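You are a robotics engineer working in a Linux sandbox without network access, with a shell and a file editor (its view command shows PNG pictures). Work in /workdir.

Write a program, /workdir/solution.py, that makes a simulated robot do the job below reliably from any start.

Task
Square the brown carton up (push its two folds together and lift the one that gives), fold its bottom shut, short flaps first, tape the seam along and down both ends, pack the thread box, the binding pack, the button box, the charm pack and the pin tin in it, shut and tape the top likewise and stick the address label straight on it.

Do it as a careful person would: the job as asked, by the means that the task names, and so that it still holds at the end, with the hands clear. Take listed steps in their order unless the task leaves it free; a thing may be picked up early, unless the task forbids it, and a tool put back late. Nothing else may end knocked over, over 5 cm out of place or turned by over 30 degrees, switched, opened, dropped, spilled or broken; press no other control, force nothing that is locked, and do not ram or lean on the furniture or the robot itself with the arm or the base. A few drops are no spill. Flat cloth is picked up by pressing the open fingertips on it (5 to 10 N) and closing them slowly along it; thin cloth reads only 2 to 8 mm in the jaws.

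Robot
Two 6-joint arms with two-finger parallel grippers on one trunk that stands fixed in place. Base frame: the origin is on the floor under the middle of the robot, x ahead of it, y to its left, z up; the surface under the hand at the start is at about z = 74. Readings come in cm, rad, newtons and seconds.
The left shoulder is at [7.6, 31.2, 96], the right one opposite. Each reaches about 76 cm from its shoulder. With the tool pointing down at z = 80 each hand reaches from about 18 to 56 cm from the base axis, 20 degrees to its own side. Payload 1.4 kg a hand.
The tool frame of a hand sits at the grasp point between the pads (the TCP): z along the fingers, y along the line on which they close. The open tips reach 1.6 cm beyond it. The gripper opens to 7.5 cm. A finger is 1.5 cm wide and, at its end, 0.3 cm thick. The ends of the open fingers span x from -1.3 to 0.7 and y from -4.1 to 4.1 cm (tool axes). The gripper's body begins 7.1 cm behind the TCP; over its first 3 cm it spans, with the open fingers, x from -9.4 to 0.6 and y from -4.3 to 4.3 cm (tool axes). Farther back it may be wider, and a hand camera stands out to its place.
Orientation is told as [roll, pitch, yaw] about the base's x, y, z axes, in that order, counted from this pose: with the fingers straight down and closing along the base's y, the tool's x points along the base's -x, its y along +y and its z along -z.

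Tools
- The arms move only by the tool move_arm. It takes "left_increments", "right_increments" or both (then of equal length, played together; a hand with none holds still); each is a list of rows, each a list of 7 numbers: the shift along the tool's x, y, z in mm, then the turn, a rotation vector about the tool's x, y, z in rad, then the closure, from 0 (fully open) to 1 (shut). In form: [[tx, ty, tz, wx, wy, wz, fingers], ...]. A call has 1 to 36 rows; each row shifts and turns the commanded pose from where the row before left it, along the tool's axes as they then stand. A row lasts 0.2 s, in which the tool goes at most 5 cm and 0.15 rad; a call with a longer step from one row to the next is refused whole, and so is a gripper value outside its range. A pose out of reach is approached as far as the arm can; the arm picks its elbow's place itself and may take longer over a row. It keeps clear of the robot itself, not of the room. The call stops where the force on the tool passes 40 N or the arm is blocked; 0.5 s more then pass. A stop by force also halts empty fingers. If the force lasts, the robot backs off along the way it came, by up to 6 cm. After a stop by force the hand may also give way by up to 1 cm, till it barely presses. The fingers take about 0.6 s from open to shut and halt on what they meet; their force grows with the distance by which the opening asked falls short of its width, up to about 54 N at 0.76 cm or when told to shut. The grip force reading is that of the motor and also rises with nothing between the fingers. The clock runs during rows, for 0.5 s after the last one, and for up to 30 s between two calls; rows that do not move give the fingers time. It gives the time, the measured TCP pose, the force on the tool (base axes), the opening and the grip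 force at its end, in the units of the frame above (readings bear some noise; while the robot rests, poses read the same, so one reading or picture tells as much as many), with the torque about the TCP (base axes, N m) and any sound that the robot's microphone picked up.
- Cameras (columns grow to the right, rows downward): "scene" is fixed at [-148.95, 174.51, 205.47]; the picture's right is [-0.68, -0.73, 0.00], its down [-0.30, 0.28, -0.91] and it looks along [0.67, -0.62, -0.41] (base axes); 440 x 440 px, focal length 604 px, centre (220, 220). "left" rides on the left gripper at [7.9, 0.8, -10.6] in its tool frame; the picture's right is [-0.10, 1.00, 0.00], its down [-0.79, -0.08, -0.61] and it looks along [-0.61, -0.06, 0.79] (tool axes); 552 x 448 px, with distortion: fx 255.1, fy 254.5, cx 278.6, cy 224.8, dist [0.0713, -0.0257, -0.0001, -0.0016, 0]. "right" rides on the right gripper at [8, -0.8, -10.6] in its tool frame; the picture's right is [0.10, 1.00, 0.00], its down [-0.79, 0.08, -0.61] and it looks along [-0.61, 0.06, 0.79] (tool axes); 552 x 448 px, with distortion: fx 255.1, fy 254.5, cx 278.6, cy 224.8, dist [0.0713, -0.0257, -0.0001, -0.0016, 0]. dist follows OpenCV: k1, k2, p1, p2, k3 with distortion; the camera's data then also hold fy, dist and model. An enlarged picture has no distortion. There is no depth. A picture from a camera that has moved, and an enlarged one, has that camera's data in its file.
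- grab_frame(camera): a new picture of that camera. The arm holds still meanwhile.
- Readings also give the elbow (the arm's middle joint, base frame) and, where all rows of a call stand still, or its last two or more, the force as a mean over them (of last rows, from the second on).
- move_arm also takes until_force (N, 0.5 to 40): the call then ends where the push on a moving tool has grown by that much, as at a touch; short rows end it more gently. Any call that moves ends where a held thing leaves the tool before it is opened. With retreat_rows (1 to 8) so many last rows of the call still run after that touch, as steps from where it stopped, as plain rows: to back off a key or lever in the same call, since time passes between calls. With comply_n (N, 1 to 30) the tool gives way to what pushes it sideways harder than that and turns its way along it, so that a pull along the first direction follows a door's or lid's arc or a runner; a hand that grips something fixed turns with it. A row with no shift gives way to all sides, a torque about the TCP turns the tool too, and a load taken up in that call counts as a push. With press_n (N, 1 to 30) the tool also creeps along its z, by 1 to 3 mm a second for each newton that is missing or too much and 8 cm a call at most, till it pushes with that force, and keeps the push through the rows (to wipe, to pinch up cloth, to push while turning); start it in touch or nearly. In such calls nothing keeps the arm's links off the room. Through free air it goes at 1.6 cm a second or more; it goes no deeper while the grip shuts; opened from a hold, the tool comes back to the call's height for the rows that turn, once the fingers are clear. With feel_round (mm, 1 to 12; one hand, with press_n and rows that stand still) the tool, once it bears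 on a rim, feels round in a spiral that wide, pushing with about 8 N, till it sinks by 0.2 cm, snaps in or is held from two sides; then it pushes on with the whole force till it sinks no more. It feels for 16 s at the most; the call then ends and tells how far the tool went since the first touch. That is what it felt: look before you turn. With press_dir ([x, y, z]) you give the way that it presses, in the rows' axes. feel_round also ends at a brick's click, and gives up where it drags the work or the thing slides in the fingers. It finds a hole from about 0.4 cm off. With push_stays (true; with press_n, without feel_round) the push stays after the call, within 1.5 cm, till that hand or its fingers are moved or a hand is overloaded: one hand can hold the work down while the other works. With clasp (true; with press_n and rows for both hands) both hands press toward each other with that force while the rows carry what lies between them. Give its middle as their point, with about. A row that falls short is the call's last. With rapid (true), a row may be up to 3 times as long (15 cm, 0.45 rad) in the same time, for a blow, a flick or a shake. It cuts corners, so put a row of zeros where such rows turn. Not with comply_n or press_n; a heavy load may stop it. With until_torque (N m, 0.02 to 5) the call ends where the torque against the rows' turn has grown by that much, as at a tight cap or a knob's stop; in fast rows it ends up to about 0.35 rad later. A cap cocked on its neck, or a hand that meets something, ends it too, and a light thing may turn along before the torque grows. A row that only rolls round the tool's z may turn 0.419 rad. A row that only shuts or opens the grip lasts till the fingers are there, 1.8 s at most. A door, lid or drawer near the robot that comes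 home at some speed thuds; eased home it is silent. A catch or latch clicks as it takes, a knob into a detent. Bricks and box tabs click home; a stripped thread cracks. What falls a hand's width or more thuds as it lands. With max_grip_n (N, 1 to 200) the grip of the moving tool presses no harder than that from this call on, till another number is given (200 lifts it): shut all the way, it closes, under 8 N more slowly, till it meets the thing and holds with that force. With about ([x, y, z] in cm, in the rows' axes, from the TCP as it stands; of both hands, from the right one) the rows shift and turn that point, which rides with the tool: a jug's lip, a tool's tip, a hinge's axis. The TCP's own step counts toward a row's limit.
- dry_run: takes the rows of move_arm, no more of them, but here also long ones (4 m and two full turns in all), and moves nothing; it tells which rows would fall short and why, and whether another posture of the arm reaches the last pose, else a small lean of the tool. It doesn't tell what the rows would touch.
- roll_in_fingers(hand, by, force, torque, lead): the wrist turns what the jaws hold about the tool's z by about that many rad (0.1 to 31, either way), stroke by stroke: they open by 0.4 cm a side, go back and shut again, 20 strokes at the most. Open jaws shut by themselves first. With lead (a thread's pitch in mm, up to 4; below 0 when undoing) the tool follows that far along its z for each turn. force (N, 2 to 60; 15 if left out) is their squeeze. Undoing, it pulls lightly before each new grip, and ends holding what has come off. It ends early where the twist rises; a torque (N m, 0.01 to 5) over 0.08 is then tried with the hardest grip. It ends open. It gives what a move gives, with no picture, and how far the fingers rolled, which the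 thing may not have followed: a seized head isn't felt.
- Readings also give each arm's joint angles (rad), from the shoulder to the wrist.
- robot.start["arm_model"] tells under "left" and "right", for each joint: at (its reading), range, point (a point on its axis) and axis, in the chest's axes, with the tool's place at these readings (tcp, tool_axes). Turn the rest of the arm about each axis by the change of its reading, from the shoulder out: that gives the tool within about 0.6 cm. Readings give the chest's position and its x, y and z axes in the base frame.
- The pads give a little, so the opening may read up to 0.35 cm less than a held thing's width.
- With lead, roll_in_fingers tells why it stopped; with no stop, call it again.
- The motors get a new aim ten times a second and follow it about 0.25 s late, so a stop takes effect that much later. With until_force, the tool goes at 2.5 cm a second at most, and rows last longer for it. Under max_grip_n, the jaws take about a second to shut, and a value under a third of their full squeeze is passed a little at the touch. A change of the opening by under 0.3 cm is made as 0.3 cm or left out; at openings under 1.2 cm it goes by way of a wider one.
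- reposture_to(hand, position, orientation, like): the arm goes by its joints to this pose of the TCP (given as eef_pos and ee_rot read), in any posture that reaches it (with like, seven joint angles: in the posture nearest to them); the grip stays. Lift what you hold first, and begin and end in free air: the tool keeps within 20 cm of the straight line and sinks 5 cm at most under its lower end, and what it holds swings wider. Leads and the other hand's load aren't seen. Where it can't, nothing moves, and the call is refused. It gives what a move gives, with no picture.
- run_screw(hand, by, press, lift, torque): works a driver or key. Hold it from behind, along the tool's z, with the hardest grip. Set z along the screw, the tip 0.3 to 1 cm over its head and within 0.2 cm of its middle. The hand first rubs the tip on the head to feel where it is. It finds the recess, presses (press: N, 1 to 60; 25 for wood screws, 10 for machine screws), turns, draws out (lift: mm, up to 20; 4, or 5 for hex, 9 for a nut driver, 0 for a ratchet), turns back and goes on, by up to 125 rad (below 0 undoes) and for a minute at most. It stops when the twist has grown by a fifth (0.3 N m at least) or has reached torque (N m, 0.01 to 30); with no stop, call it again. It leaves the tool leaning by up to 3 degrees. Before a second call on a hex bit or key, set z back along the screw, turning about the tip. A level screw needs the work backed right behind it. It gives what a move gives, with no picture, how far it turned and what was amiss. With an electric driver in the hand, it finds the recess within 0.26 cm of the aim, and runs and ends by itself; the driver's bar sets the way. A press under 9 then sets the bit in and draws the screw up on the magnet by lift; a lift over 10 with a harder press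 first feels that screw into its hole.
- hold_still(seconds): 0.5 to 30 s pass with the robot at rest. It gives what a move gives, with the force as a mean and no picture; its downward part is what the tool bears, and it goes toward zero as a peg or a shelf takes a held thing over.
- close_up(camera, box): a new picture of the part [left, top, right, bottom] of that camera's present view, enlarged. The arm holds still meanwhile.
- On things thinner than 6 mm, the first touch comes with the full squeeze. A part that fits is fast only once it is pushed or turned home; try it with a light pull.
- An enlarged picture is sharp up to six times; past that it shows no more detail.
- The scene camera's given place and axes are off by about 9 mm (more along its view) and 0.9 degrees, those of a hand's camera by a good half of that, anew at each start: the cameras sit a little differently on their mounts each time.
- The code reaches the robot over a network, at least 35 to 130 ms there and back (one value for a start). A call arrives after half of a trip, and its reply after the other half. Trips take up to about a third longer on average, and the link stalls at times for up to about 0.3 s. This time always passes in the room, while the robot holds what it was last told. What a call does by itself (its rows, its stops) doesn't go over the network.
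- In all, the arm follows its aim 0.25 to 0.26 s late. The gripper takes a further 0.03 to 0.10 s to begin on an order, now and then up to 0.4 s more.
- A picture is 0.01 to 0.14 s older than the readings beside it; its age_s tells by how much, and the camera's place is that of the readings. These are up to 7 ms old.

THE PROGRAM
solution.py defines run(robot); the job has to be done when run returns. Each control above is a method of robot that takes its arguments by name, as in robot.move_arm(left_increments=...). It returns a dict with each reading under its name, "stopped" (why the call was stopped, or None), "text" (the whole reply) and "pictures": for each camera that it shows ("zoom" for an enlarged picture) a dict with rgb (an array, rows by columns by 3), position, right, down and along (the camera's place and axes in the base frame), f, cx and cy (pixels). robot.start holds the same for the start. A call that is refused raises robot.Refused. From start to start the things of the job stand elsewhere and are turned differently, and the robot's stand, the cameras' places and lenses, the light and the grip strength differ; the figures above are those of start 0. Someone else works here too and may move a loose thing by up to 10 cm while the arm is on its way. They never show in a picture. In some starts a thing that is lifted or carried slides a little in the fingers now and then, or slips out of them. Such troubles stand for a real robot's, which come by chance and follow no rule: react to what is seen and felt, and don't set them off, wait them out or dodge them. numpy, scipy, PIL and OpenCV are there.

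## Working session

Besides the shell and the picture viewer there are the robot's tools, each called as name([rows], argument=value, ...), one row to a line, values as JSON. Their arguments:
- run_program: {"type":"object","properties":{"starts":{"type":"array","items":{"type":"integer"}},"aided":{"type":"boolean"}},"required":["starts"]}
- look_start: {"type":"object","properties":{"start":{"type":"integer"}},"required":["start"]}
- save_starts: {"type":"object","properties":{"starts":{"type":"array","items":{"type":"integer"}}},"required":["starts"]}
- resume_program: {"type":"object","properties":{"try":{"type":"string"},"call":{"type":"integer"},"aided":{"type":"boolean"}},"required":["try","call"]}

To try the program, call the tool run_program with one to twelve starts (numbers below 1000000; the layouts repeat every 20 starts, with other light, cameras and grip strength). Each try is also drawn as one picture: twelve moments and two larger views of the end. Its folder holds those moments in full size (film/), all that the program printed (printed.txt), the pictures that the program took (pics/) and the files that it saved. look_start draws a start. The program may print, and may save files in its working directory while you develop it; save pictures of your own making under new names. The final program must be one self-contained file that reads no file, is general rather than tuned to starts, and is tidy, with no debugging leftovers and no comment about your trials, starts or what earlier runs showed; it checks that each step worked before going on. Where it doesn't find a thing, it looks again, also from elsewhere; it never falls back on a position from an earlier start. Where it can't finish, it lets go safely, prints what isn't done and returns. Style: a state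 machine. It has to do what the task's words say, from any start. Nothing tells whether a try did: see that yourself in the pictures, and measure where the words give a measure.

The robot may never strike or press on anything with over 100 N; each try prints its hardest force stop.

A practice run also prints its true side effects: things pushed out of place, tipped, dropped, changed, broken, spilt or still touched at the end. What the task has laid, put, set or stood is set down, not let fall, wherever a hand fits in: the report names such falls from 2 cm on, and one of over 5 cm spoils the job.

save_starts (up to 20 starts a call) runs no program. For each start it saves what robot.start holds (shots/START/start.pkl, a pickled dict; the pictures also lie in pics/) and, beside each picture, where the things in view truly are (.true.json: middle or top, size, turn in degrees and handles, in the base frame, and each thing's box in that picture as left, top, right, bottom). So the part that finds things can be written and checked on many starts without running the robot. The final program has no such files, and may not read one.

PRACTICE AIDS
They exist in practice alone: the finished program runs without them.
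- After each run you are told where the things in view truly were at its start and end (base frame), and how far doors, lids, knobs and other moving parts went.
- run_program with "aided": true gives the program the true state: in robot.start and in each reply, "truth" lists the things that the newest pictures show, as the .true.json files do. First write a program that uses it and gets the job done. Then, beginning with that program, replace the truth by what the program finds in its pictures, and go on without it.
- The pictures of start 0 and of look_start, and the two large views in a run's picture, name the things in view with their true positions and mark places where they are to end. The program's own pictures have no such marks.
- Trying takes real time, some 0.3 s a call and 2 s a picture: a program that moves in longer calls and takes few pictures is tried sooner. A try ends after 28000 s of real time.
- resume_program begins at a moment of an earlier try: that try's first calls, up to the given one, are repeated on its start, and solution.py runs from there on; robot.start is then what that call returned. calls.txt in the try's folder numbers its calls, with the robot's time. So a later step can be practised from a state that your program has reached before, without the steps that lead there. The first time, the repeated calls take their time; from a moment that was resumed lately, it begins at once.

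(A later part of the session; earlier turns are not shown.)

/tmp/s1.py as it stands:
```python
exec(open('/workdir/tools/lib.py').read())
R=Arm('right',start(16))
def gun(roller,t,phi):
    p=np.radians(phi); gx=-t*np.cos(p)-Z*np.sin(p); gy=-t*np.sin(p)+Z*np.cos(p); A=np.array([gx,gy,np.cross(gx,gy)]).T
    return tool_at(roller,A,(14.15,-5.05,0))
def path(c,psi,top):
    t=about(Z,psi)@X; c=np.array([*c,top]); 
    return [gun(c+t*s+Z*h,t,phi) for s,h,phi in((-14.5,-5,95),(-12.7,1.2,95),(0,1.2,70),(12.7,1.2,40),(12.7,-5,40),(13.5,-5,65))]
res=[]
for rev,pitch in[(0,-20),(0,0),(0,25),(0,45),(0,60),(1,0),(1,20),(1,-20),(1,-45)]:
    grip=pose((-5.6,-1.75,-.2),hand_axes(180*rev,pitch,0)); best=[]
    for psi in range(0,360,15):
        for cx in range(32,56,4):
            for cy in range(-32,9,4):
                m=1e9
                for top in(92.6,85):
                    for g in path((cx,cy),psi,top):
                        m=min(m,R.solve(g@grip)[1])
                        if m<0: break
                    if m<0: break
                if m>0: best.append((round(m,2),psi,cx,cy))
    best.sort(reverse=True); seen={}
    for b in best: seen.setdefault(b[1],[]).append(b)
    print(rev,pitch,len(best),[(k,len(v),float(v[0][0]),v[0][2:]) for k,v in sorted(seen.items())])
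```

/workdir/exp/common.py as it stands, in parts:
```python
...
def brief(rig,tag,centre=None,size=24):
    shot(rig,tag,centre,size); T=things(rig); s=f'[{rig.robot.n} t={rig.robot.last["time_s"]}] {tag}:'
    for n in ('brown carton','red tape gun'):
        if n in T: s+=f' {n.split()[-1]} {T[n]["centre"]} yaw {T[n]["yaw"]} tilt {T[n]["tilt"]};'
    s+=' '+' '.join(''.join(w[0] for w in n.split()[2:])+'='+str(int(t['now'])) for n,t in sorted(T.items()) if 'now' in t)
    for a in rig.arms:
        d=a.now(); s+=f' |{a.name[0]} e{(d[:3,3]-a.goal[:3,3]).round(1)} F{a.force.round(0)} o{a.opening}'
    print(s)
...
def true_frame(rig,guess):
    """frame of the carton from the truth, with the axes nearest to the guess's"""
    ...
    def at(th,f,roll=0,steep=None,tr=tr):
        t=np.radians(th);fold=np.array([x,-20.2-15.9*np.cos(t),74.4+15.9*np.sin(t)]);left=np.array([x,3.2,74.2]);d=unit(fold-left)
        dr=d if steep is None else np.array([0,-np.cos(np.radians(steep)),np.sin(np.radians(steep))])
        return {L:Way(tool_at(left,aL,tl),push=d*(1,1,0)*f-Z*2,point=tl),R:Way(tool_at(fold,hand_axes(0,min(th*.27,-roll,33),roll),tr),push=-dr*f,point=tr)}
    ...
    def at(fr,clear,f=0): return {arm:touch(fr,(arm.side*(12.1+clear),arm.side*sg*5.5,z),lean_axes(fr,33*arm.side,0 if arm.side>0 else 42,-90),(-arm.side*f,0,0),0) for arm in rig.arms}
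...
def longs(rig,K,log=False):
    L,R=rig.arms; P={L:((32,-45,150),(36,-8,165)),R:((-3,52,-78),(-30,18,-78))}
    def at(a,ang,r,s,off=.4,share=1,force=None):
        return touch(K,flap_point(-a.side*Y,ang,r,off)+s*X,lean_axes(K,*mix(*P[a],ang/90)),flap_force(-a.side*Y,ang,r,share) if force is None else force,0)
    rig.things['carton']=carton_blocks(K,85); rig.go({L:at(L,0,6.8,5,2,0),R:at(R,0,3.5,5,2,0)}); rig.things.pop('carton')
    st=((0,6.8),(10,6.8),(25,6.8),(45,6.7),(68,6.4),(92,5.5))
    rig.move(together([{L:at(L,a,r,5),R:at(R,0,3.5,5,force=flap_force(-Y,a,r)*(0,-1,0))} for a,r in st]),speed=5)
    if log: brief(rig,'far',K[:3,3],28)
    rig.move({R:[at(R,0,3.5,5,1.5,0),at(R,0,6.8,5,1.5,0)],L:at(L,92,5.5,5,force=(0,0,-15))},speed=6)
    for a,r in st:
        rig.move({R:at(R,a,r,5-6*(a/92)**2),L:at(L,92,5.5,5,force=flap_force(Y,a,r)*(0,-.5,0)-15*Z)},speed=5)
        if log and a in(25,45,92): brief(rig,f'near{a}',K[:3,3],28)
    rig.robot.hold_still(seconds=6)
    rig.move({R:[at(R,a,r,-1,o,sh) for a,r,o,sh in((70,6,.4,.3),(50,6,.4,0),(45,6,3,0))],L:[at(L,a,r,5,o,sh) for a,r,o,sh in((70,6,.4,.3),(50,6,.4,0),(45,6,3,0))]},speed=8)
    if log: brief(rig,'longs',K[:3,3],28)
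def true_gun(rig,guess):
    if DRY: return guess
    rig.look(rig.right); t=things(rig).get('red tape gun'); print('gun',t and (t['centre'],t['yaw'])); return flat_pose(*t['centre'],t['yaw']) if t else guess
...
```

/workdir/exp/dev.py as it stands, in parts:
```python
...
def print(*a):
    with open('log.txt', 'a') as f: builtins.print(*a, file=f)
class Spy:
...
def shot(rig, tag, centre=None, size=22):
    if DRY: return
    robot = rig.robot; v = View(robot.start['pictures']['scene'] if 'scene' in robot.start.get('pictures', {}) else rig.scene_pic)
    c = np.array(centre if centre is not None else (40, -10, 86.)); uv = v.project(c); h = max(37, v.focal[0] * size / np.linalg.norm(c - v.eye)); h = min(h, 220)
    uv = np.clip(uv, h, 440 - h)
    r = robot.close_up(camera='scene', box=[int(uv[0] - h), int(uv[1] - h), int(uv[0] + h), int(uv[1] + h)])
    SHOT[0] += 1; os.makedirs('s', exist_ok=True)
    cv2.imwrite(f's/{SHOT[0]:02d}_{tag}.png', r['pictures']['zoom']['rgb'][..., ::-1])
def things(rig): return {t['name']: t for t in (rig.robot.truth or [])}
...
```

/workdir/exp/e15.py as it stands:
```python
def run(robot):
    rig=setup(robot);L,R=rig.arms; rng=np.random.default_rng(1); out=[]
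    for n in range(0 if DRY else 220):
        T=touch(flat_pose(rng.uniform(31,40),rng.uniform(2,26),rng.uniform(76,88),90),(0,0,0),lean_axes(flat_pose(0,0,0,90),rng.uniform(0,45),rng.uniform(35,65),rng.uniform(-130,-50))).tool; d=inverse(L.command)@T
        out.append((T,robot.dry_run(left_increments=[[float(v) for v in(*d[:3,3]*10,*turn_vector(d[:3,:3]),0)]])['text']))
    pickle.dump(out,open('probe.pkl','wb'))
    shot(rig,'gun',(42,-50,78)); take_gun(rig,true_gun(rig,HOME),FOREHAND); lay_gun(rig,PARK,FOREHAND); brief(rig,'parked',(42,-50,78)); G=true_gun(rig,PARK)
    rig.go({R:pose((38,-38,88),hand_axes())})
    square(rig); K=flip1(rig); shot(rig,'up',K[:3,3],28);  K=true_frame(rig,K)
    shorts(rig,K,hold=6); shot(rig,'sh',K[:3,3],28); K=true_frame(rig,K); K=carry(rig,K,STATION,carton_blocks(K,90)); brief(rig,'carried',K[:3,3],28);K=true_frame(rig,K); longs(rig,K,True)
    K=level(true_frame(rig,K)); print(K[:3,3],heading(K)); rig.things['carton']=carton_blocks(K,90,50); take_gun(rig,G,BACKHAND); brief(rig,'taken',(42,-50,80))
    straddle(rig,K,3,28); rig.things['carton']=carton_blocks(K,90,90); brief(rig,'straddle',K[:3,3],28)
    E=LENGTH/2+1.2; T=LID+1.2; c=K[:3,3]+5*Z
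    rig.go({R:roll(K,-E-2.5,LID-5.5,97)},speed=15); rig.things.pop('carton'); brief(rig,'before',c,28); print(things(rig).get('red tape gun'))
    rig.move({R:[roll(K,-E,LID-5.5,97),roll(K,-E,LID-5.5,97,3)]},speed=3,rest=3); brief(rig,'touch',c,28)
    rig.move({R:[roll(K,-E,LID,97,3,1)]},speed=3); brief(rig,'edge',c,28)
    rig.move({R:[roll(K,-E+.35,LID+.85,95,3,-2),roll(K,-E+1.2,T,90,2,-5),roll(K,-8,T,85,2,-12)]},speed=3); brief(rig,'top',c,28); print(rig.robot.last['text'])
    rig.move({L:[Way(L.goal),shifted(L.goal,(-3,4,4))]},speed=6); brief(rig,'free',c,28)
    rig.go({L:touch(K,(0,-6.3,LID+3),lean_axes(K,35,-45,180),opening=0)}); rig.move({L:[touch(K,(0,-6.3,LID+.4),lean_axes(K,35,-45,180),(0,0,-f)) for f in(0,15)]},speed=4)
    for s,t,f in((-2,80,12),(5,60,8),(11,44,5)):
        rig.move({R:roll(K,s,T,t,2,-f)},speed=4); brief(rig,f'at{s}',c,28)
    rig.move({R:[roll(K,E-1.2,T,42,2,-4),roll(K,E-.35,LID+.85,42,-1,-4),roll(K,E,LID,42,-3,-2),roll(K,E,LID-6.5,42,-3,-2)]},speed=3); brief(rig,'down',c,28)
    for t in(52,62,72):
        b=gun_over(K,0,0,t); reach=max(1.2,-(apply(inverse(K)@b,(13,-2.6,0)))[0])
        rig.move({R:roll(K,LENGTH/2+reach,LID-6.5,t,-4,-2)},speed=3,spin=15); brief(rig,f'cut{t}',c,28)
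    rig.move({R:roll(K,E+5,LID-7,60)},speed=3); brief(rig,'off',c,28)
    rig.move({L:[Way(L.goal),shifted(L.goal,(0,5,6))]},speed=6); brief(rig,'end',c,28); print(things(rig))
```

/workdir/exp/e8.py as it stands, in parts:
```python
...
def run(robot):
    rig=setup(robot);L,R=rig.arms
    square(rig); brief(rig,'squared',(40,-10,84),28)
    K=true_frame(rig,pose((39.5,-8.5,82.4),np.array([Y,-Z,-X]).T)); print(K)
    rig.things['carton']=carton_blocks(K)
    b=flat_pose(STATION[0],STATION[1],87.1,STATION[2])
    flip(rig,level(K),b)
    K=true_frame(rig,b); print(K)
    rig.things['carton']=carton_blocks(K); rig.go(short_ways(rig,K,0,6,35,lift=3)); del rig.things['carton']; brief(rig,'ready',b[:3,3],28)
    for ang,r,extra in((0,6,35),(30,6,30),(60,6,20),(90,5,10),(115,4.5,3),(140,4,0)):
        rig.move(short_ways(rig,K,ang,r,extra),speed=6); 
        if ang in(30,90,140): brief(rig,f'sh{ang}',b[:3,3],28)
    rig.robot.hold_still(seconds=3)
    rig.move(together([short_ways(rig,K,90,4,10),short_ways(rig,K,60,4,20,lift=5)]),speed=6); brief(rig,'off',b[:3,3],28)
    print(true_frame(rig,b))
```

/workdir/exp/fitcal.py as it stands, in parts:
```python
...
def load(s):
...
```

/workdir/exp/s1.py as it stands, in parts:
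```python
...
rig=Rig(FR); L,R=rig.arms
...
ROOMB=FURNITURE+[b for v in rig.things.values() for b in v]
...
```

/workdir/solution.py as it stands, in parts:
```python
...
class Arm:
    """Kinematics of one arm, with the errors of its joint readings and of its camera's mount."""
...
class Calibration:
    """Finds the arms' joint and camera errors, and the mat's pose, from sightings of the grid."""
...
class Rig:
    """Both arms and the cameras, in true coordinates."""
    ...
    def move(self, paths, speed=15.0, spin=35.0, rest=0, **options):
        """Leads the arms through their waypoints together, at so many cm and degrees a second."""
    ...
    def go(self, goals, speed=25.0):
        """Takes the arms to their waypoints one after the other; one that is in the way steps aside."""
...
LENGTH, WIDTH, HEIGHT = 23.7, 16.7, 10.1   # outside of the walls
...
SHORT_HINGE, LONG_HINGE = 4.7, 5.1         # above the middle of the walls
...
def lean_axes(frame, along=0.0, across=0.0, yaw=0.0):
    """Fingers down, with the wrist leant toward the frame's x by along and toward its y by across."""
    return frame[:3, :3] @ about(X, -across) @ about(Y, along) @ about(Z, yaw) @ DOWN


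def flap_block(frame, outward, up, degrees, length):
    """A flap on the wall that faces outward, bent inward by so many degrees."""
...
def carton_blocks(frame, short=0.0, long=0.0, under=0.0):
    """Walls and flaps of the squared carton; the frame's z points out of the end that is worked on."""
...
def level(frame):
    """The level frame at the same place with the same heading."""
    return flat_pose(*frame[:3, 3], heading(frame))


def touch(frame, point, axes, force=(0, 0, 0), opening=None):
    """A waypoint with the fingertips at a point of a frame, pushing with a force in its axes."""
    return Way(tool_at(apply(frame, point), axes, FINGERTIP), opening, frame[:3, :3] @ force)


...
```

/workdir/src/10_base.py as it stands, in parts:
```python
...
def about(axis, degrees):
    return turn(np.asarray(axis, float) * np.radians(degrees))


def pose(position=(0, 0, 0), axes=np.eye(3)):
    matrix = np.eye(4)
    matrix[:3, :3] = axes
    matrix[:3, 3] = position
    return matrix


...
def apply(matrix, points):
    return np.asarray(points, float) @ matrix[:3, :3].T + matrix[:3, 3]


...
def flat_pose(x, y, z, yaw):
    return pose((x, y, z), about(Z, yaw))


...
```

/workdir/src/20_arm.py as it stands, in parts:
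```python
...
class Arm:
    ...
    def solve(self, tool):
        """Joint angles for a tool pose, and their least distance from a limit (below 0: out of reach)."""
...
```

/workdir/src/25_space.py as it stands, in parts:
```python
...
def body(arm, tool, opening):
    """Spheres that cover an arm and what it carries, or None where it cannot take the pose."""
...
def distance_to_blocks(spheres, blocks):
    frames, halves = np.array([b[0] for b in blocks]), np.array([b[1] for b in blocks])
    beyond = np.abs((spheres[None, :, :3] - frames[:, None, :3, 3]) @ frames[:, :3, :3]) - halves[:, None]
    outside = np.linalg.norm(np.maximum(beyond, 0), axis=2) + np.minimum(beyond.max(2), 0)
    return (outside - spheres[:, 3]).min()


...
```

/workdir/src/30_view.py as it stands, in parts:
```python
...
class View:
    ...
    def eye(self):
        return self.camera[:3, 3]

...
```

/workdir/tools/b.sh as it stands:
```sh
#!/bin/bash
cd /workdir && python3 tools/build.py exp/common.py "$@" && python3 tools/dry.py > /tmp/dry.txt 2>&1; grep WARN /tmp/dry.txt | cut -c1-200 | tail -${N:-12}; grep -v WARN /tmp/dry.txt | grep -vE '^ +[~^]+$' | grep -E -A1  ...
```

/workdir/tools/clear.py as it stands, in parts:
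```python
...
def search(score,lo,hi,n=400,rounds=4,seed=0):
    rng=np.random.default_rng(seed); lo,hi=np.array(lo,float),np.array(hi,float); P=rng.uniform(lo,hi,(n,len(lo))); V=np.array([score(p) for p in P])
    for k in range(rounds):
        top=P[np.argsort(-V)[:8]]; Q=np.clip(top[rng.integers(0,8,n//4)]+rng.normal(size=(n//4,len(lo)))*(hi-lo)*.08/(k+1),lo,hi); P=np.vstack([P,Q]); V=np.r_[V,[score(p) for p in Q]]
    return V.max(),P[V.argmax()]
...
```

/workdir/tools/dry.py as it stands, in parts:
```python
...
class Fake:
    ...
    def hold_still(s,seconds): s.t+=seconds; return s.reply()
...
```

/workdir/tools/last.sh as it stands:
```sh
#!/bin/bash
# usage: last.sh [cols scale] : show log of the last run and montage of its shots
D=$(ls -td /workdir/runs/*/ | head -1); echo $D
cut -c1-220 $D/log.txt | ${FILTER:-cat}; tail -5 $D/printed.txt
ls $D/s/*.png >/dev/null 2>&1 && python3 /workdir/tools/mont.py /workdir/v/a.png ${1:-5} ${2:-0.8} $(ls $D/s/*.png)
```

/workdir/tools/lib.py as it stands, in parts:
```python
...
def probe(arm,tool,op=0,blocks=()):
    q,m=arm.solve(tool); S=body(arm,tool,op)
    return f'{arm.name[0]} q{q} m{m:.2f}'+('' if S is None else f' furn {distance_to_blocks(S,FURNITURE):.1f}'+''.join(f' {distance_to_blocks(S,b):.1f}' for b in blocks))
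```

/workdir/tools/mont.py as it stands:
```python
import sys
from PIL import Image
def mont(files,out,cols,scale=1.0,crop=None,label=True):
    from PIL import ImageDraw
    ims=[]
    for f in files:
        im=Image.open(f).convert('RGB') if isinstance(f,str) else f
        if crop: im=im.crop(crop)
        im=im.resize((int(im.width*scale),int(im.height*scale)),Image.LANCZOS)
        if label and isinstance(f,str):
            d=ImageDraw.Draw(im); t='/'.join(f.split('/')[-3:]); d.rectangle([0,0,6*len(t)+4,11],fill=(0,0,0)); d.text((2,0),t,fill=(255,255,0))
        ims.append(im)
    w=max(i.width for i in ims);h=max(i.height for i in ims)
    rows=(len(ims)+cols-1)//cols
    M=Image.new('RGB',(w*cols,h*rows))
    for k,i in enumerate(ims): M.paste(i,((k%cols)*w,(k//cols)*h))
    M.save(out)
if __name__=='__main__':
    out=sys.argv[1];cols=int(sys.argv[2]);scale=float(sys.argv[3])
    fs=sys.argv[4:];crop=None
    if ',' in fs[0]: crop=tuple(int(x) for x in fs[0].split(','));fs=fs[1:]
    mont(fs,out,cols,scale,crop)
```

View /workdir/v/a.png

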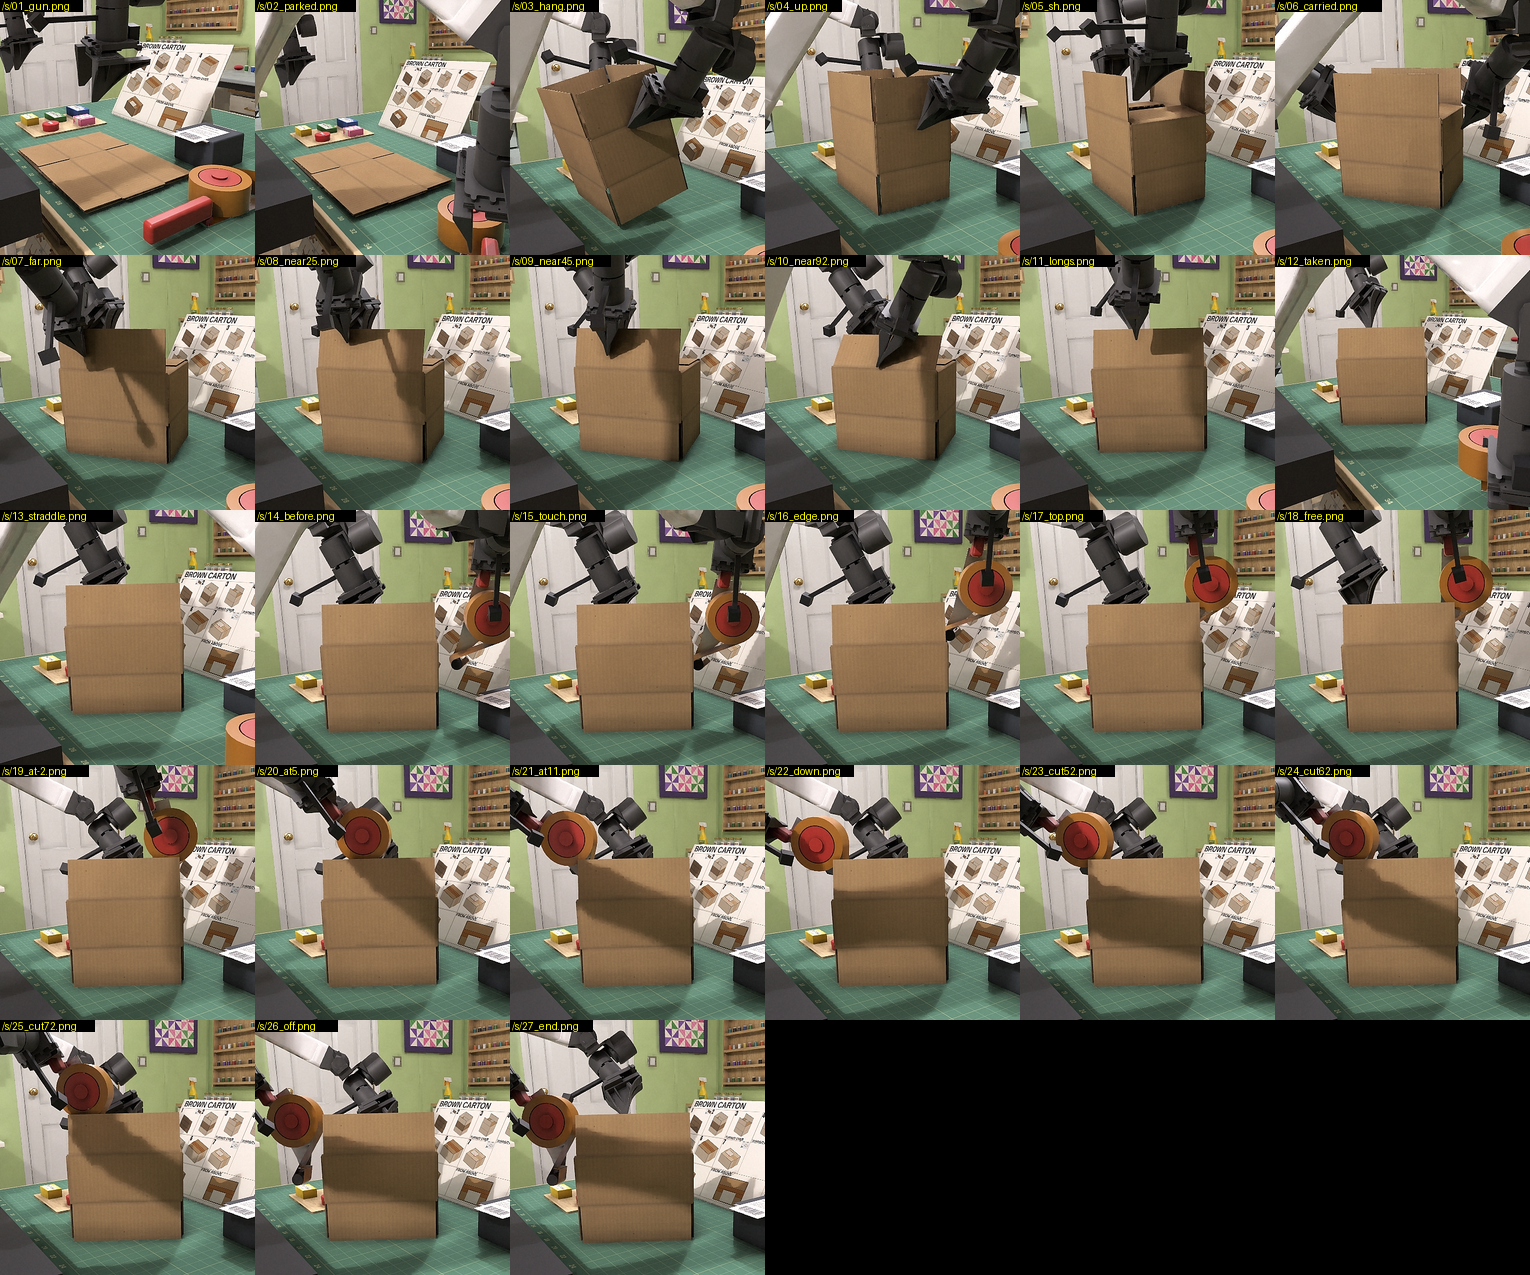

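```bash
cd /workdir && D=runs/031_start16; grep -E "before|touch|edge|top:|at-2|at5|at11" $D/log.txt | sed 's/carton.*|r/ r/' ; grep -A22 "top:" $D/log.txt | grep -vE "^\[|^left|^chest" | cut -c1-200; python3 tools/mont.py v/a.png 3 1.1 $D/s/1[456]*.png; cat > /tmp/t.py <<'EOF'
exec(open('/workdir/exp/s1.py').read())
import re
out=pickle.load(open('runs/031_start16/probe.pkl','rb'))
B=[(T,t) for T,t in out if 'body' in t]; print(len(B),len(out))
for T,t in B[:14]: print(L.solve(T)[0],apply(T,(8,.8,-10.6)),re.search(r'short by ([\d.]+) cm and ([\d.]+)',t).groups())
G=[T for T,t in out if 'every' in t]
for T in sorted(G,key=lambda T:apply(T,(8,.8,-10.6))[0])[:8]: print('ok',L.solve(T)[0],apply(T,(8,.8,-10.6)))
EOF
python /tmp/t.py
```

```text
[97 t=229.6] before:  r e[ 0.1 -0.2 -0. ] F[ 4.  0. -4.] o2.18
[99 t=233.0] touch:  r e[-0.3  0.2 -0.2] F[ 5. -2. -4.] o2.18
[101 t=235.9] edge:  r e[-0.6  0.5  0.6] F[-2. -0. -4.] o2.18
[103 t=241.3] top:  r e[ 0.2 -0.2 -1.3] F[ 1. -1.  6.] o2.18
[109 t=254.9] at-2:  r e[ 1.5 -1.7 -1.6] F[ 4. -1.  4.] o2.18
[111 t=259.2] at5:  r e[ 0.7 -1.  -1.8] F[ 4. -1.  2.] o2.18
[113 t=262.8] at11:  r e[-0.  -0.5 -1.4] F[ 0. -4. -1.] o2.18
time_s: 241.3
right_eef_pos: [53.87, -13.22, 111.69]
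right_ee_rot: [-0.381, -1.417, 1.322]
right_wrist_force: [1.1, -1.1, 5.7]
right_torque: [0.11, -0.15, -0.06]
right_opening: 2.18
right_grasp_force: 49.9
right_joint angles: [0.108, 0.157, 0.0, 1.738, -0.115, 0.752, -0.213]
right_elbow: [12.11, -29.31, 122.1]
right joints allow a turn about the tool's z of: [2.269, -1.745]
34 220
[ 0.8 -0.1  2.9 -0.6  2.1  1. ] [16.8 12.1 82.5] ('2.6', '0.175')
[ 0.2  0.2  3.1 -1.2  1.2  0. ] [19.5 25.1 79.3] ('3.6', '0.279')
[ 0.8  0.2  2.7 -0.4  1.9  0.7] [17.7  9.8 82. ] ('3.3', '0.122')
[ 0.3  0.5  2.9 -1.1  1.1  0.9] [18.9 15.4 82.2] ('1.9', '0.087')
[-0.  -0.5  3.  -0.3  1.3 -0.2] [19.1 31.2 85.1] ('0.9', '0.087')
[ 0.9  0.1  2.8 -0.8  2.   0.6] [17.8 10.6 81.7] ('3.4', '0.192')
[-0.3 -0.1  2.9 -0.4  0.7 -0.2] [18.4 31.7 82.5] ('2.3', '0.157')
[ 0.7  0.4  2.9 -1.   1.7  1.1] [17.   7.3 81.5] ('4.4', '0.175')
[ 1.2  0.6  2.5 -0.7  2.5  0. ] [18.7 10.5 78.2] ('7.4', '0.454')
[ 0.7  0.1  2.8 -0.6  1.7  0.5] [19.  13.  82.8] ('2.5', '0.122')
[ 0.4  0.   2.9 -0.7  1.4  0.5] [18.6 17.3 83.1] ('2.2', '0.122')
[ 0.8  0.   2.6 -0.2  2.   0.5] [19.3 14.6 85.5] ('0.6', '0.035')
[ 0.7  0.2  2.8 -0.8  1.7  1. ] [16.9  7.7 83.1] ('3.2', '0.122')
[ 0.7 -0.   2.9 -0.7  1.8  0.4] [18.3 17.  82.6] ('2.4', '0.157')
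ok [ 0.4 -0.2  2.9 -0.4  1.3  0.8] [17.2 14.3 89.7]
ok [ 0.6 -0.   2.7 -0.3  1.6  1.1] [17.6  7.9 89.4]
ok [ 0.9  0.   2.5 -0.2  2.   1. ] [17.7  3.4 88.1]
ok [ 0.6 -0.   2.7 -0.4  1.5  0.9] [18.   9.2 89. ]
ok [ 0.8 -0.1  2.7 -0.3  1.9  1.2] [18.5  6.5 88. ]
ok [-0.2 -0.1  2.8 -0.1  0.8  0.2] [18.8 26.6 87.7]
ok [ 0.7 -0.2  2.6 -0.   1.8  0.8] [18.9 10.8 90.7]
ok [ 0.4 -0.3  2.7 -0.1  1.7  0.8] [19.1 15.5 89.4]
```

View /workdir/v/a.png

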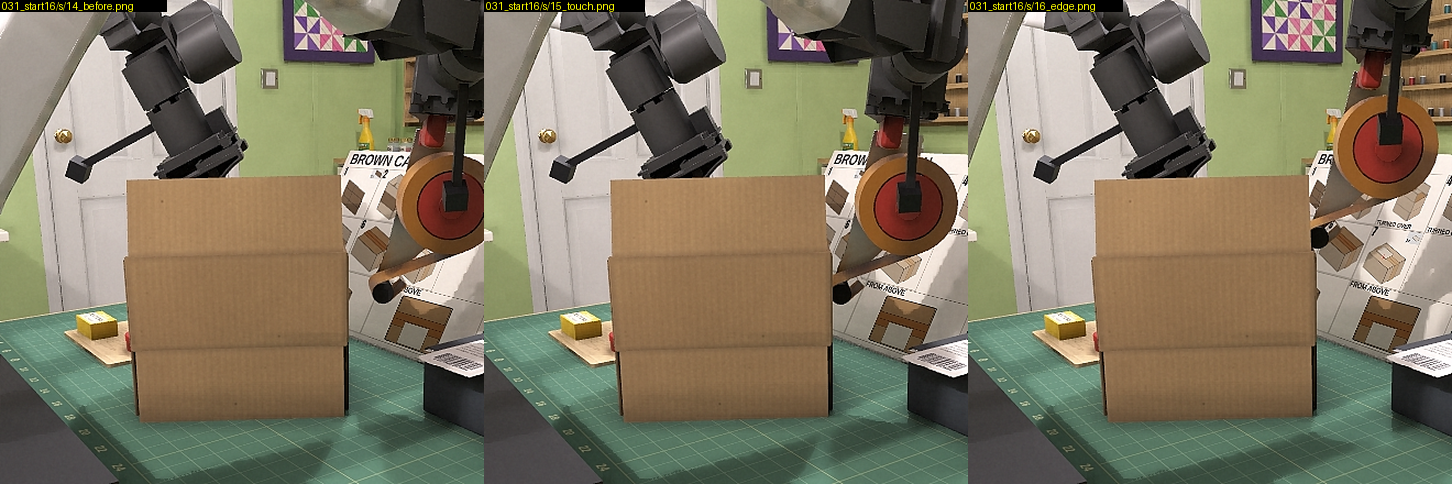

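```bash
cd /workdir && ls runs/031_start16/film | tail -5; python3 -c "
import cv2
im=cv2.imread('runs/031_start16/film.png'); print(im.shape); h=im.shape[0]; cv2.imwrite('v/a.png',im[int(h*.55):])"
```

```text
07_134s.png
08_163s.png
09_196s.png
10_241s.png
11_282s.png
(1000, 1280, 3)
```

View /workdir/v/a.png

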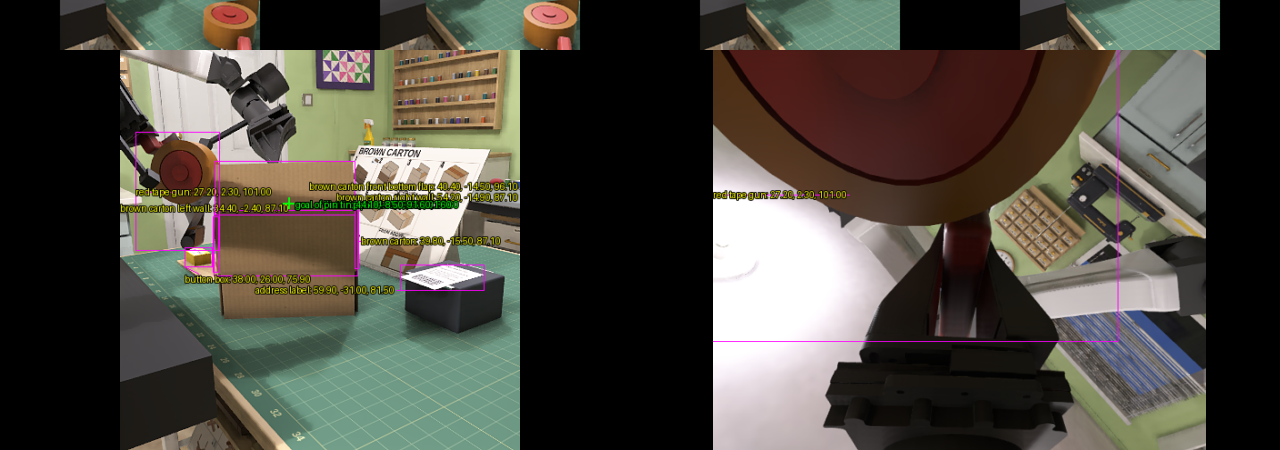

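```bash
cd /workdir && cat > /tmp/t.py <<'EOF'
exec(open('/workdir/exp/s1.py').read())
import re
out=pickle.load(open('runs/031_start16/probe.pkl','rb'))
cam=lambda T:apply(T,(8,.8,-10.6))
B=sorted([(T,t) for T,t in out if 'body' in t],key=lambda r:-cam(r[0])[0])
for T,t in B[:9]: print(L.solve(T)[0],cam(T),re.search(r'short by ([\d.]+) cm and ([\d.]+)',t).groups())
G=[T for T,t in out if 'every' in t and cam(T)[2]<84]
for T in sorted(G,key=lambda T:cam(T)[0])[:6]: print('ok',L.solve(T)[0],cam(T))
EOF
python /tmp/t.py
cat tools/build.py
cat >> exp/dev.py <<'EOF'
def checkpoint(rig,tag,**v):
    if DRY: return
    st=dict(arms=[a.__dict__ for a in rig.arms],things=rig.things,mat=rig.calibration.mat,scene=rig.scene_pic|{'rgb':np.zeros((440,440,3),np.uint8)},v=v,n=rig.robot.n,truth=rig.robot.truth,pushes=None)
    pickle.dump(st,open(f'cp_{tag}.pkl','wb')); print('checkpoint',tag,'call',rig.robot.n)
def resume(robot):
    import base64,zlib
    st=pickle.loads(zlib.decompress(base64.b64decode(STATE))); rig=Rig.__new__(Rig); rig.robot=Spy(robot); rig.robot.n=st['n']; rig.robot.truth=st['truth']; rig.robot.last={'time_s':0}
    rig.left,rig.right=rig.arms=Arm.__new__(Arm),Arm.__new__(Arm)
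    for a,d in zip(rig.arms,st['arms']): a.__dict__.update(d)
    rig.calibration=Calibration(rig.arms); rig.calibration.mat=st['mat']; rig.calibration.settled=True; rig.things=st['things']; rig.random=np.random.default_rng(0); rig.scene_pic=st['scene']
    if DRY: robot.cmd={a.name:a.command for a in rig.arms}; robot.op={a.name:a.opening for a in rig.arms}
    return rig,st['v']
EOF
python - <<'EOF'
p='tools/build.py'; s=open(p).read(); 
s+='''
import os,base64,zlib
if os.environ.get('CP'):
    run,tag=os.environ['CP'].split(':'); f=glob.glob(f'/workdir/runs/{run}*/cp_{tag}.pkl')[0]
    open('/workdir/solution.py','a').write('\\nSTATE=%r\\n'%base64.b64encode(zlib.compress(open(f,'rb').read())))
'''
open(p,'w').write(s)
p='exp/common.py'; s=open(p).read()
i=s.index("    rig.move({R:[at(R,0,3.5,5,1.5,0)"); j=s.index("def true_gun")
s=s[:i]+'''    rig.robot.hold_still(seconds=3)
    stop=lambda off,f: touch(K,(3,-WIDTH/2-.3-off,3.8),lean_axes(K,25,-40,150),(0,f,-.3*f),0)
    ax=lean_axes(K,-10,12,-90)
    rig.move({R:at(R,0,3.5,5,2,0),L:[at(L,a,r,5,o,sh) for a,r,o,sh in((70,6,.4,.3),(50,6,.4,0),(45,6,3,0))]},speed=8)
    rig.things['carton']=carton_blocks(K,85)+[flap_block(K,-Y,Z,50,22.7)]; del rig.things['carton'][9]
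    rig.go({L:stop(2,0),R:touch(K,(3,13.5,9.1),ax)}); rig.things.pop('carton')
    for k,(w,h,f,fz,fs) in enumerate(((11.5,4,0,0,0),(10,4,5,3,5),(6,4,5,4,5),(3.6,4,4,5,4),(2.6,2.4,2.5,7,2),(2.4,.5,0,10,0))):
        rig.move({R:touch(K,(3,w,LONG_HINGE+h),ax,(0,-f,-fz)),L:stop(0,fs)},speed=5)
        if log and k in(1,2,3,5): brief(rig,f'near{k}',K[:3,3],28)
    rig.robot.hold_still(seconds=3)
    rig.move({R:[touch(K,(3,w,LONG_HINGE+h),ax) for w,h in((3.5,3),(5,7))],L:stop(2,0)},speed=8)
    if log: brief(rig,'longs',K[:3,3],28)
'''+s[j:]
open(p,'w').write(s)
p='exp/e15.py'; s=open(p).read()
i=s.index("; rng=np"); j=s.index("    shot(rig,'gun'")
s=s[:i]+'\n'+s[j:]
s=s.replace("K=true_frame(rig,K); longs(","K=true_frame(rig,K); checkpoint(rig,'b',K=K,G=G); longs(")
i=s.index("    E=LENGTH")
s=s[:i]+"    K=level(true_frame(rig,K)); checkpoint(rig,'held',K=K,G=G)\n"
open(p,'w').write(s)
EOF
sed -i 's/cut -c1-220/cut -c1-260/' tools/last.sh
sed -i "s/if 'now' in t)\$/if 'now' in t)/" exp/common.py
tools/b.sh exp/e15.py | tail -4;  grep 'no way' /tmp/dry/log.txt | tail -4
```

```text
[ 0.2  0.2  3.1 -1.2  1.2  0. ] [19.5 25.1 79.3] ('3.6', '0.279')
[ 0.6  0.6  3.  -1.5  1.9  0.9] [19.3 12.2 78.1] ('4.0', '0.227')
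[ 0.8  0.   2.6 -0.2  2.   0.5] [19.3 14.6 85.5] ('0.6', '0.035')
[ 0.9  0.5  2.9 -1.1  2.2  1. ] [19.2  8.6 77.3] ('5.9', '0.314')
[ 0.6  0.1  2.9 -0.9  1.5  0.5] [19.1 13.2 83.4] ('2.3', '0.14')
[-0.  -0.5  3.  -0.3  1.3 -0.2] [19.1 31.2 85.1] ('0.9', '0.087')
[ 0.7  0.1  2.8 -0.6  1.7  0.5] [19.  13.  82.8] ('2.5', '0.122')
[ 0.9  0.4  2.4 -0.1  2.   1.2] [18.9  1.4 81.9] ('3.5', '0.105')
[ 0.3  0.5  2.9 -1.1  1.1  0.9] [18.9 15.4 82.2] ('1.9', '0.087')
ok [-0.4  0.6  3.  -1.4  0.7  0.1] [19.7 29.7 77. ]
ok [ 0.9  0.3  2.8 -1.2  1.9  0.5] [20.1  8.7 80.5]
ok [ 0.4  0.2  3.  -1.1  1.5  0.6] [20.1 16.6 81. ]
ok [ 0.6  0.3  2.8 -0.8  1.5  0.1] [20.2 19.2 78.8]
ok [-0.4  0.3  2.9 -0.8  0.5  0.2] [20.3 29.7 81.5]
ok [ 0.4  0.2  2.8 -0.4  1.8  0.8] [20.4 16.2 81.8]
import sys,glob
parts=[open(f).read() for f in sorted(glob.glob('/workdir/src/*.py'))]
extra=sys.argv[1:]
if extra: parts+=[open('/workdir/exp/dev.py').read()]+[open(f).read() for f in extra]
src=''.join(parts).rstrip()+'\n'
compile(src,'solution.py','exec')
open('/workdir/solution.py','w').write(src)
WARN [('run', 963), ('square', 871)] {'left items': -0.0}
WARN [('run', 963), ('square', 872)] {'left items': -0.0}
WARN [('take_gun', 946), ('grip', 676)] {'right gun': -1.1}
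dry ok, t=191
```

run_program(starts=[16], aided=true)

```text
start 16: the program crashed; ended at 94 s after 51 calls; force stops 0; side effects: kit carton back top is still touched; picture: runs/032_start16/film.png
truly, at the start (base frame, cm): brown carton middle [39.5, -8.5, 74.2], turned -90.0 degrees; thread box middle [56.0, 25.0, 76.1], turned -90.0 degrees; brown carton inside top [35.0, -8.5, 82.3], turned -90.0 degrees; binding pack middle [47.0, 25.0, 75.6], turned -90.0 degrees; button box middle [38.0, 26.0, 75.9], turned -90.0 degrees; charm pack middle [53.0, 14.3, 75.8], turned -90.0 degrees; pin tin middle [41.0, 14.5, 75.7], turned -90.0 degrees; address label middle [59.9, -31.0, 81.5], turned -90.0 degrees; brown carton front bottom flap middle [30.4, -8.5, 74.2], turned to 0.0 degrees (shut 90.0, open 0.0); brown carton left bottom flap middle [30.8, -5.0, 74.8], turned to 0.0 degrees (shut 90.0, open 0.0); brown carton left wall middle [39.5, -5.0, 74.8], turned to 2.0 degrees (shut 90.0, open 0.0); brown carton back bottom flap middle [30.4, -24.5, 75.1], turned to 0.0 degrees (shut 90.0, open 0.0); order board middle [47.0, 20.5, 74.3], turned -90.0 degrees; brown carton back wall middle [39.5, -24.5, 75.1], turned to 178.0 degrees (shut 90.0, open 0.0); brown carton right bottom flap middle [30.8, -28.0, 74.5], turned to -0.0 degrees (shut 90.0, open 0.0); brown carton right wall middle [39.5, -28.0, 74.5], turned to 2.0 degrees (shut 90.0, open 0.0)
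truly, at the end (base frame, cm): brown carton middle [34.3, -3.8, 74.6], turned -66.0 degrees; thread box middle [56.0, 25.0, 76.1], turned -90.0 degrees; brown carton inside top [30.7, -5.7, 83.0], turned -66.0 degrees; binding pack middle [47.0, 25.0, 75.6], turned -90.0 degrees; button box middle [38.0, 26.0, 75.9], turned -90.0 degrees; charm pack middle [53.0, 14.3, 75.8], turned -90.0 degrees; pin tin middle [40.7, 15.1, 75.7], turned -91.0 degrees; address label middle [59.9, -31.0, 81.5], turned -90.0 degrees; brown carton back top flap middle [44.0, -1.6, 90.4], turned to 1.7 degrees (shut 90.0, open 0.0); brown carton left top flap middle [38.3, 9.7, 82.7], turned to -0.0 degrees (shut 90.0, open 0.0); brown carton back wall middle [35.7, -5.2, 90.9], turned to 95.4 degrees (shut 90.0, open 0.0); brown carton left wall middle [30.3, 6.2, 83.1], turned to 84.6 degrees (shut 90.0, open 0.0); brown carton front top flap middle [42.7, -0.1, 74.5], turned to 3.3 degrees (shut 90.0, open 0.0); brown carton back bottom flap middle [27.4, -8.9, 91.3], turned to 0.1 degrees (shut 90.0, open 0.0); brown carton left bottom flap middle [22.3, 2.6, 83.4], turned to -0.0 degrees (shut 90.0, open 0.0); brown carton right top flap middle [47.7, -11.7, 82.1], turned to 0.0 degrees (shut 90.0, open 0.0)
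truly, parts that move: brown carton front bottom flap turns from 90 (shut) to 0 (open) degrees: 0 at the start, 0 to 0.1 on the way, 0.1 at the end; brown carton left bottom flap turns from 90 (shut) to 0 (open) degrees: 0 at the start, 0 to 0 on the way, -0 at the end; brown carton left wall turns from 90 (shut) to 0 (open) degrees: 2 at the start, 2 to 94.1 on the way, 84.6 at the end; brown carton back bottom flap turns from 90 (shut) to 0 (open) degrees: 0 at the start, 0 to 0.1 on the way, 0.1 at the end; brown carton back wall turns from 90 (shut) to 0 (open) degrees: 178 at the start, 45 to 178 on the way, 95.4 at the end; brown carton right bottom flap turns from 90 (shut) to 0 (open) degrees: -0 at the start, -0 to 1.2 on the way, 1.2 at the end; brown carton right wall turns from 90 (shut) to 0 (open) degrees: 2 at the start, 2 to 135 on the way, 84.6 at the end; brown carton right top flap turns from 90 (shut) to 0 (open) degrees: -0 at the start, -0 to -0 on the way, 0 at the end
Traceback (most recent call last):
  File "solution.py", line 964, in run
    shorts(rig,K,hold=6); shot(rig,'sh',K[:3,3],28); K=true_frame(rig,K); K=carry(rig,K,STATION,carton_blocks(K,90)); brief(rig,'carried',K[:3,3],28);K=true_frame(rig,K); checkpoint(rig,'b',K=K,G=G); longs(rig,K,True)
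    ~~~~~~^^^^^^^^^^^^^^
  File "solution.py", line 913, in shorts
    rig.things['carton']=carton_blocks(K); rig.go(at(0,6.3,2.5,0)); rig.things.pop('carton')
                                           ~~~~~~^^^^^^^^^^^^^^^^^
  File "solution.py", line 671, in go
    raise Trouble("no free way for the %s hand" % next(iter(waiting)).name)
<run_path>.Trouble: no free way for the left hand
```

```bash
cd /workdir && tools/last.sh 6 0.58 | sed -E 's/ (ltf|rtf|bw|lw)=[-0-9]+//g' | tail -14;  D=$(ls -td /workdir/runs/*/ | head -1); python3 tools/mont.py v/a.png 4 0.75 $(ls $D/s/*.png | tail -8)
```

```text
cal [np.int64(7), np.int64(6)] [-0.    3.43  0.46] [array([-0.11, -0.96, -0.07, -1.89, -0.56, -4.65]), array([-0.81, -0.48, -0.66, -1.13, -3.  ,  0.11])]
gun None
[33 t=32.9] parked: carton [39.5, -8.5, 74.2] yaw -90.0 tilt 0; gun [38.0, -54.7, 76.9] yaw 40.0 tilt 0; fbf=0 lbf=0 rbf=0 rw=2 |l e[ 0. -0.  0.] F[-1. -1. -1.] o7.51 |r e[-0.3  0.3 -0.2] F[-2.  5. -1.] o4.49
gun ([38.0, -54.7, 76.9], 40.0)
[48 t=86.2] hang: carton [34.3, -3.9, 74.4] yaw -66.0 tilt 1; bbf=0 btf=0 lbf=0 rbf=1 rw=75 |l e[-0.2 -2.3  1.3] F[-3.  0. -0.] o0.0 |r e[0.1 2.3 1.1] F[-2. -0. -0.] o0.0
   no way left from ({'feeder': 33.9, 'items': 14.0, 'gun': 50.4, 'carton': -0.4, 'room': 15.7}, 27.4) to unreachable
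   no way right from ({'feeder': 13.2, 'items': 36.1, 'gun': 20.3, 'carton': 7.7, 'room': 16.4}, 27.4) to ({'feeder': 25.3, 'items': 32.6, 'gun': 15.2, 'carton': 2.2, 'room': -1.8}, 29.9)
   no way left from ({'feeder': 33.9, 'items': 14.0, 'gun': 50.4, 'carton': -0.4, 'room': 15.7}, 43.7) to unreachable
   no way right from ({'feeder': 29.9, 'items': 55.1, 'gun': 21.1, 'carton': 21.6, 'room': 17.8}, 43.7) to ({'feeder': 25.3, 'items': 32.6, 'gun': 15.2, 'carton': 2.2, 'room': -1.8}, 29.9)
    rig.things['carton']=carton_blocks(K); rig.go(at(0,6.3,2.5,0)); rig.things.pop('carton')
                                           ~~~~~~^^^^^^^^^^^^^^^^^
  File "solution.py", line 671, in go
    raise Trouble("no free way for the %s hand" % next(iter(waiting)).name)
<run_path>.Trouble: no free way for the left hand
```

View /workdir/v/a.png

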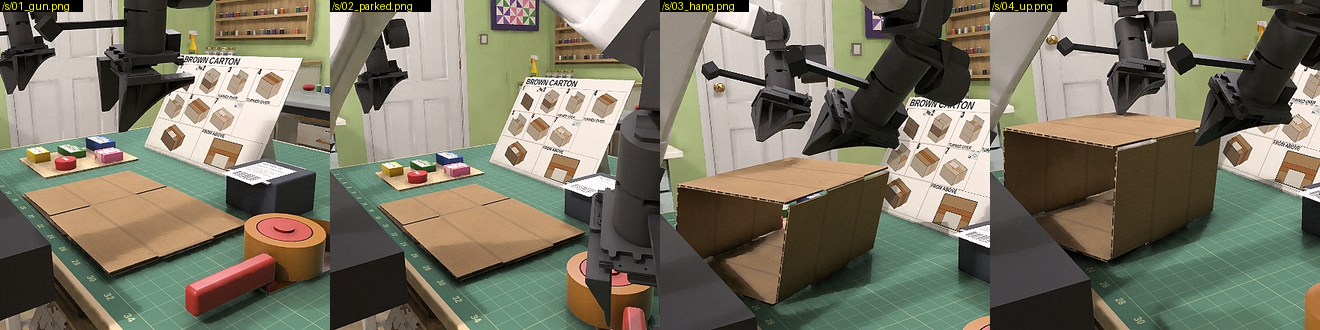

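```bash
cd /workdir
cat > /tmp/t.py <<'EOF'
exec(open('/workdir/exp/s1.py').read())
def lying(x,y,yaw): return pose((x,y,82.35),about(Z,yaw)@np.array([Y,-Z,-X]).T)
def pinch(K,g,s): return K@pose((s,-8.175,LONG_HINGE+6),lean_axes(np.eye(4),g,0,180))
def ev(K,g,s):
    T=pinch(K,g,s); q,m=L.solve(T); S=body(L,T,3)
    if S is None: return f'   m{m:5.2f}     '
    B=carton_blocks(K); far=S[np.linalg.norm(S[:,:3]-T[:3,3],axis=1)>7]
    return f'm{m:4.2f} f{distance_to_blocks(S,ROOMB):4.1f} c{distance_to_blocks(far,B):4.1f}'
for name,K in [('nom',lying(39.5,-8.5,0)),('x+3',lying(42.5,-8.5,0)),('x+5',lying(44.5,-9,0)),('-15',lying(41,-10,-15)),('+10',lying(41,-9,10)),('A',flat_pose(40,-9.5,87.1,90)),('B',flat_pose(42.5,-10,87.1,128)),('Alow',flat_pose(40,-9.5,79.5,90)),('Blow',flat_pose(42.5,-10,79.5,128))]:
    for s in (1,4): print(f'{name:5}',s,' | '.join(ev(K,g,s) for g in (25,35,45,55,65)))
EOF
python /tmp/t.py
```

```text
nom   1    m 0.00      |    m-0.09      |    m-0.17      |    m-0.24      |    m-0.28     
nom   4    m-0.09      |    m-0.19      |    m-0.28      |    m-0.35      |    m-0.40     
x+3   1 m0.02 f 0.9 c 2.7 |    m-0.06      |    m-0.14      |    m-0.19      |    m-0.23     
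x+3   4    m-0.07      |    m-0.16      |    m-0.24      |    m-0.30      |    m-0.33     
x+5   1 m0.05 f 0.9 c 2.7 |    m-0.03      |    m-0.10      |    m-0.15      |    m-0.17     
x+5   4    m-0.04      |    m-0.12      |    m-0.19      |    m-0.24      |    m-0.26     
-15   1    m-0.15      |    m-0.22      |    m-0.27      |    m-0.29      |    m-0.28     
-15   4    m-0.25      |    m-0.32      |    m-0.36      |    m-0.37      |    m-0.34     
+10   1 m0.18 f 0.9 c 2.7 | m0.09 f 0.9 c 1.4 |    m 0.00      |    m-0.07      |    m-0.13     
+10   4 m0.08 f 0.9 c 4.3 |    m-0.01      |    m-0.10      |    m-0.18      |    m-0.24     
A     1    m-2.01      |    m-1.06      |    m-0.12      | m0.44 f15.4 c 0.9 | m0.65 f16.3 c 0.6
A     4    m-1.47      |    m-0.60      | m0.19 f14.6 c 3.1 | m0.56 f16.0 c 2.1 | m0.61 f16.3 c 0.9
B     1    m-0.60      | m0.39 f15.8 c 1.4 | m0.79 f16.7 c 0.8 | m1.07 f16.9 c 0.9 | m1.26 f16.5 c 0.6
B     4 m0.15 f14.8 c 4.3 | m0.64 f16.7 c 3.7 | m0.96 f17.0 c 3.1 | m1.22 f17.4 c 2.1 | m1.13 f16.1 c 0.9
Alow  1    m-0.97      |    m-0.07      | m0.44 f14.2 c 0.8 | m0.71 f12.1 c 0.9 | m0.65 f10.2 c 0.6
Alow  4    m-0.43      | m0.26 f13.6 c 3.7 | m0.58 f13.3 c 3.1 | m0.75 f11.0 c 2.1 | m0.61 f 8.9 c 0.9
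Blow  1 m0.28 f13.8 c 2.7 | m0.72 f15.8 c 1.4 | m1.02 f13.6 c 0.8 | m1.26 f11.3 c 0.9 | m1.12 f 9.3 c 0.6
Blow  4 m0.59 f15.5 c 4.3 | m0.92 f15.4 c 3.7 | m1.18 f13.1 c 3.1 | m1.16 f10.8 c 2.1 | m0.98 f 8.5 c 0.9
```

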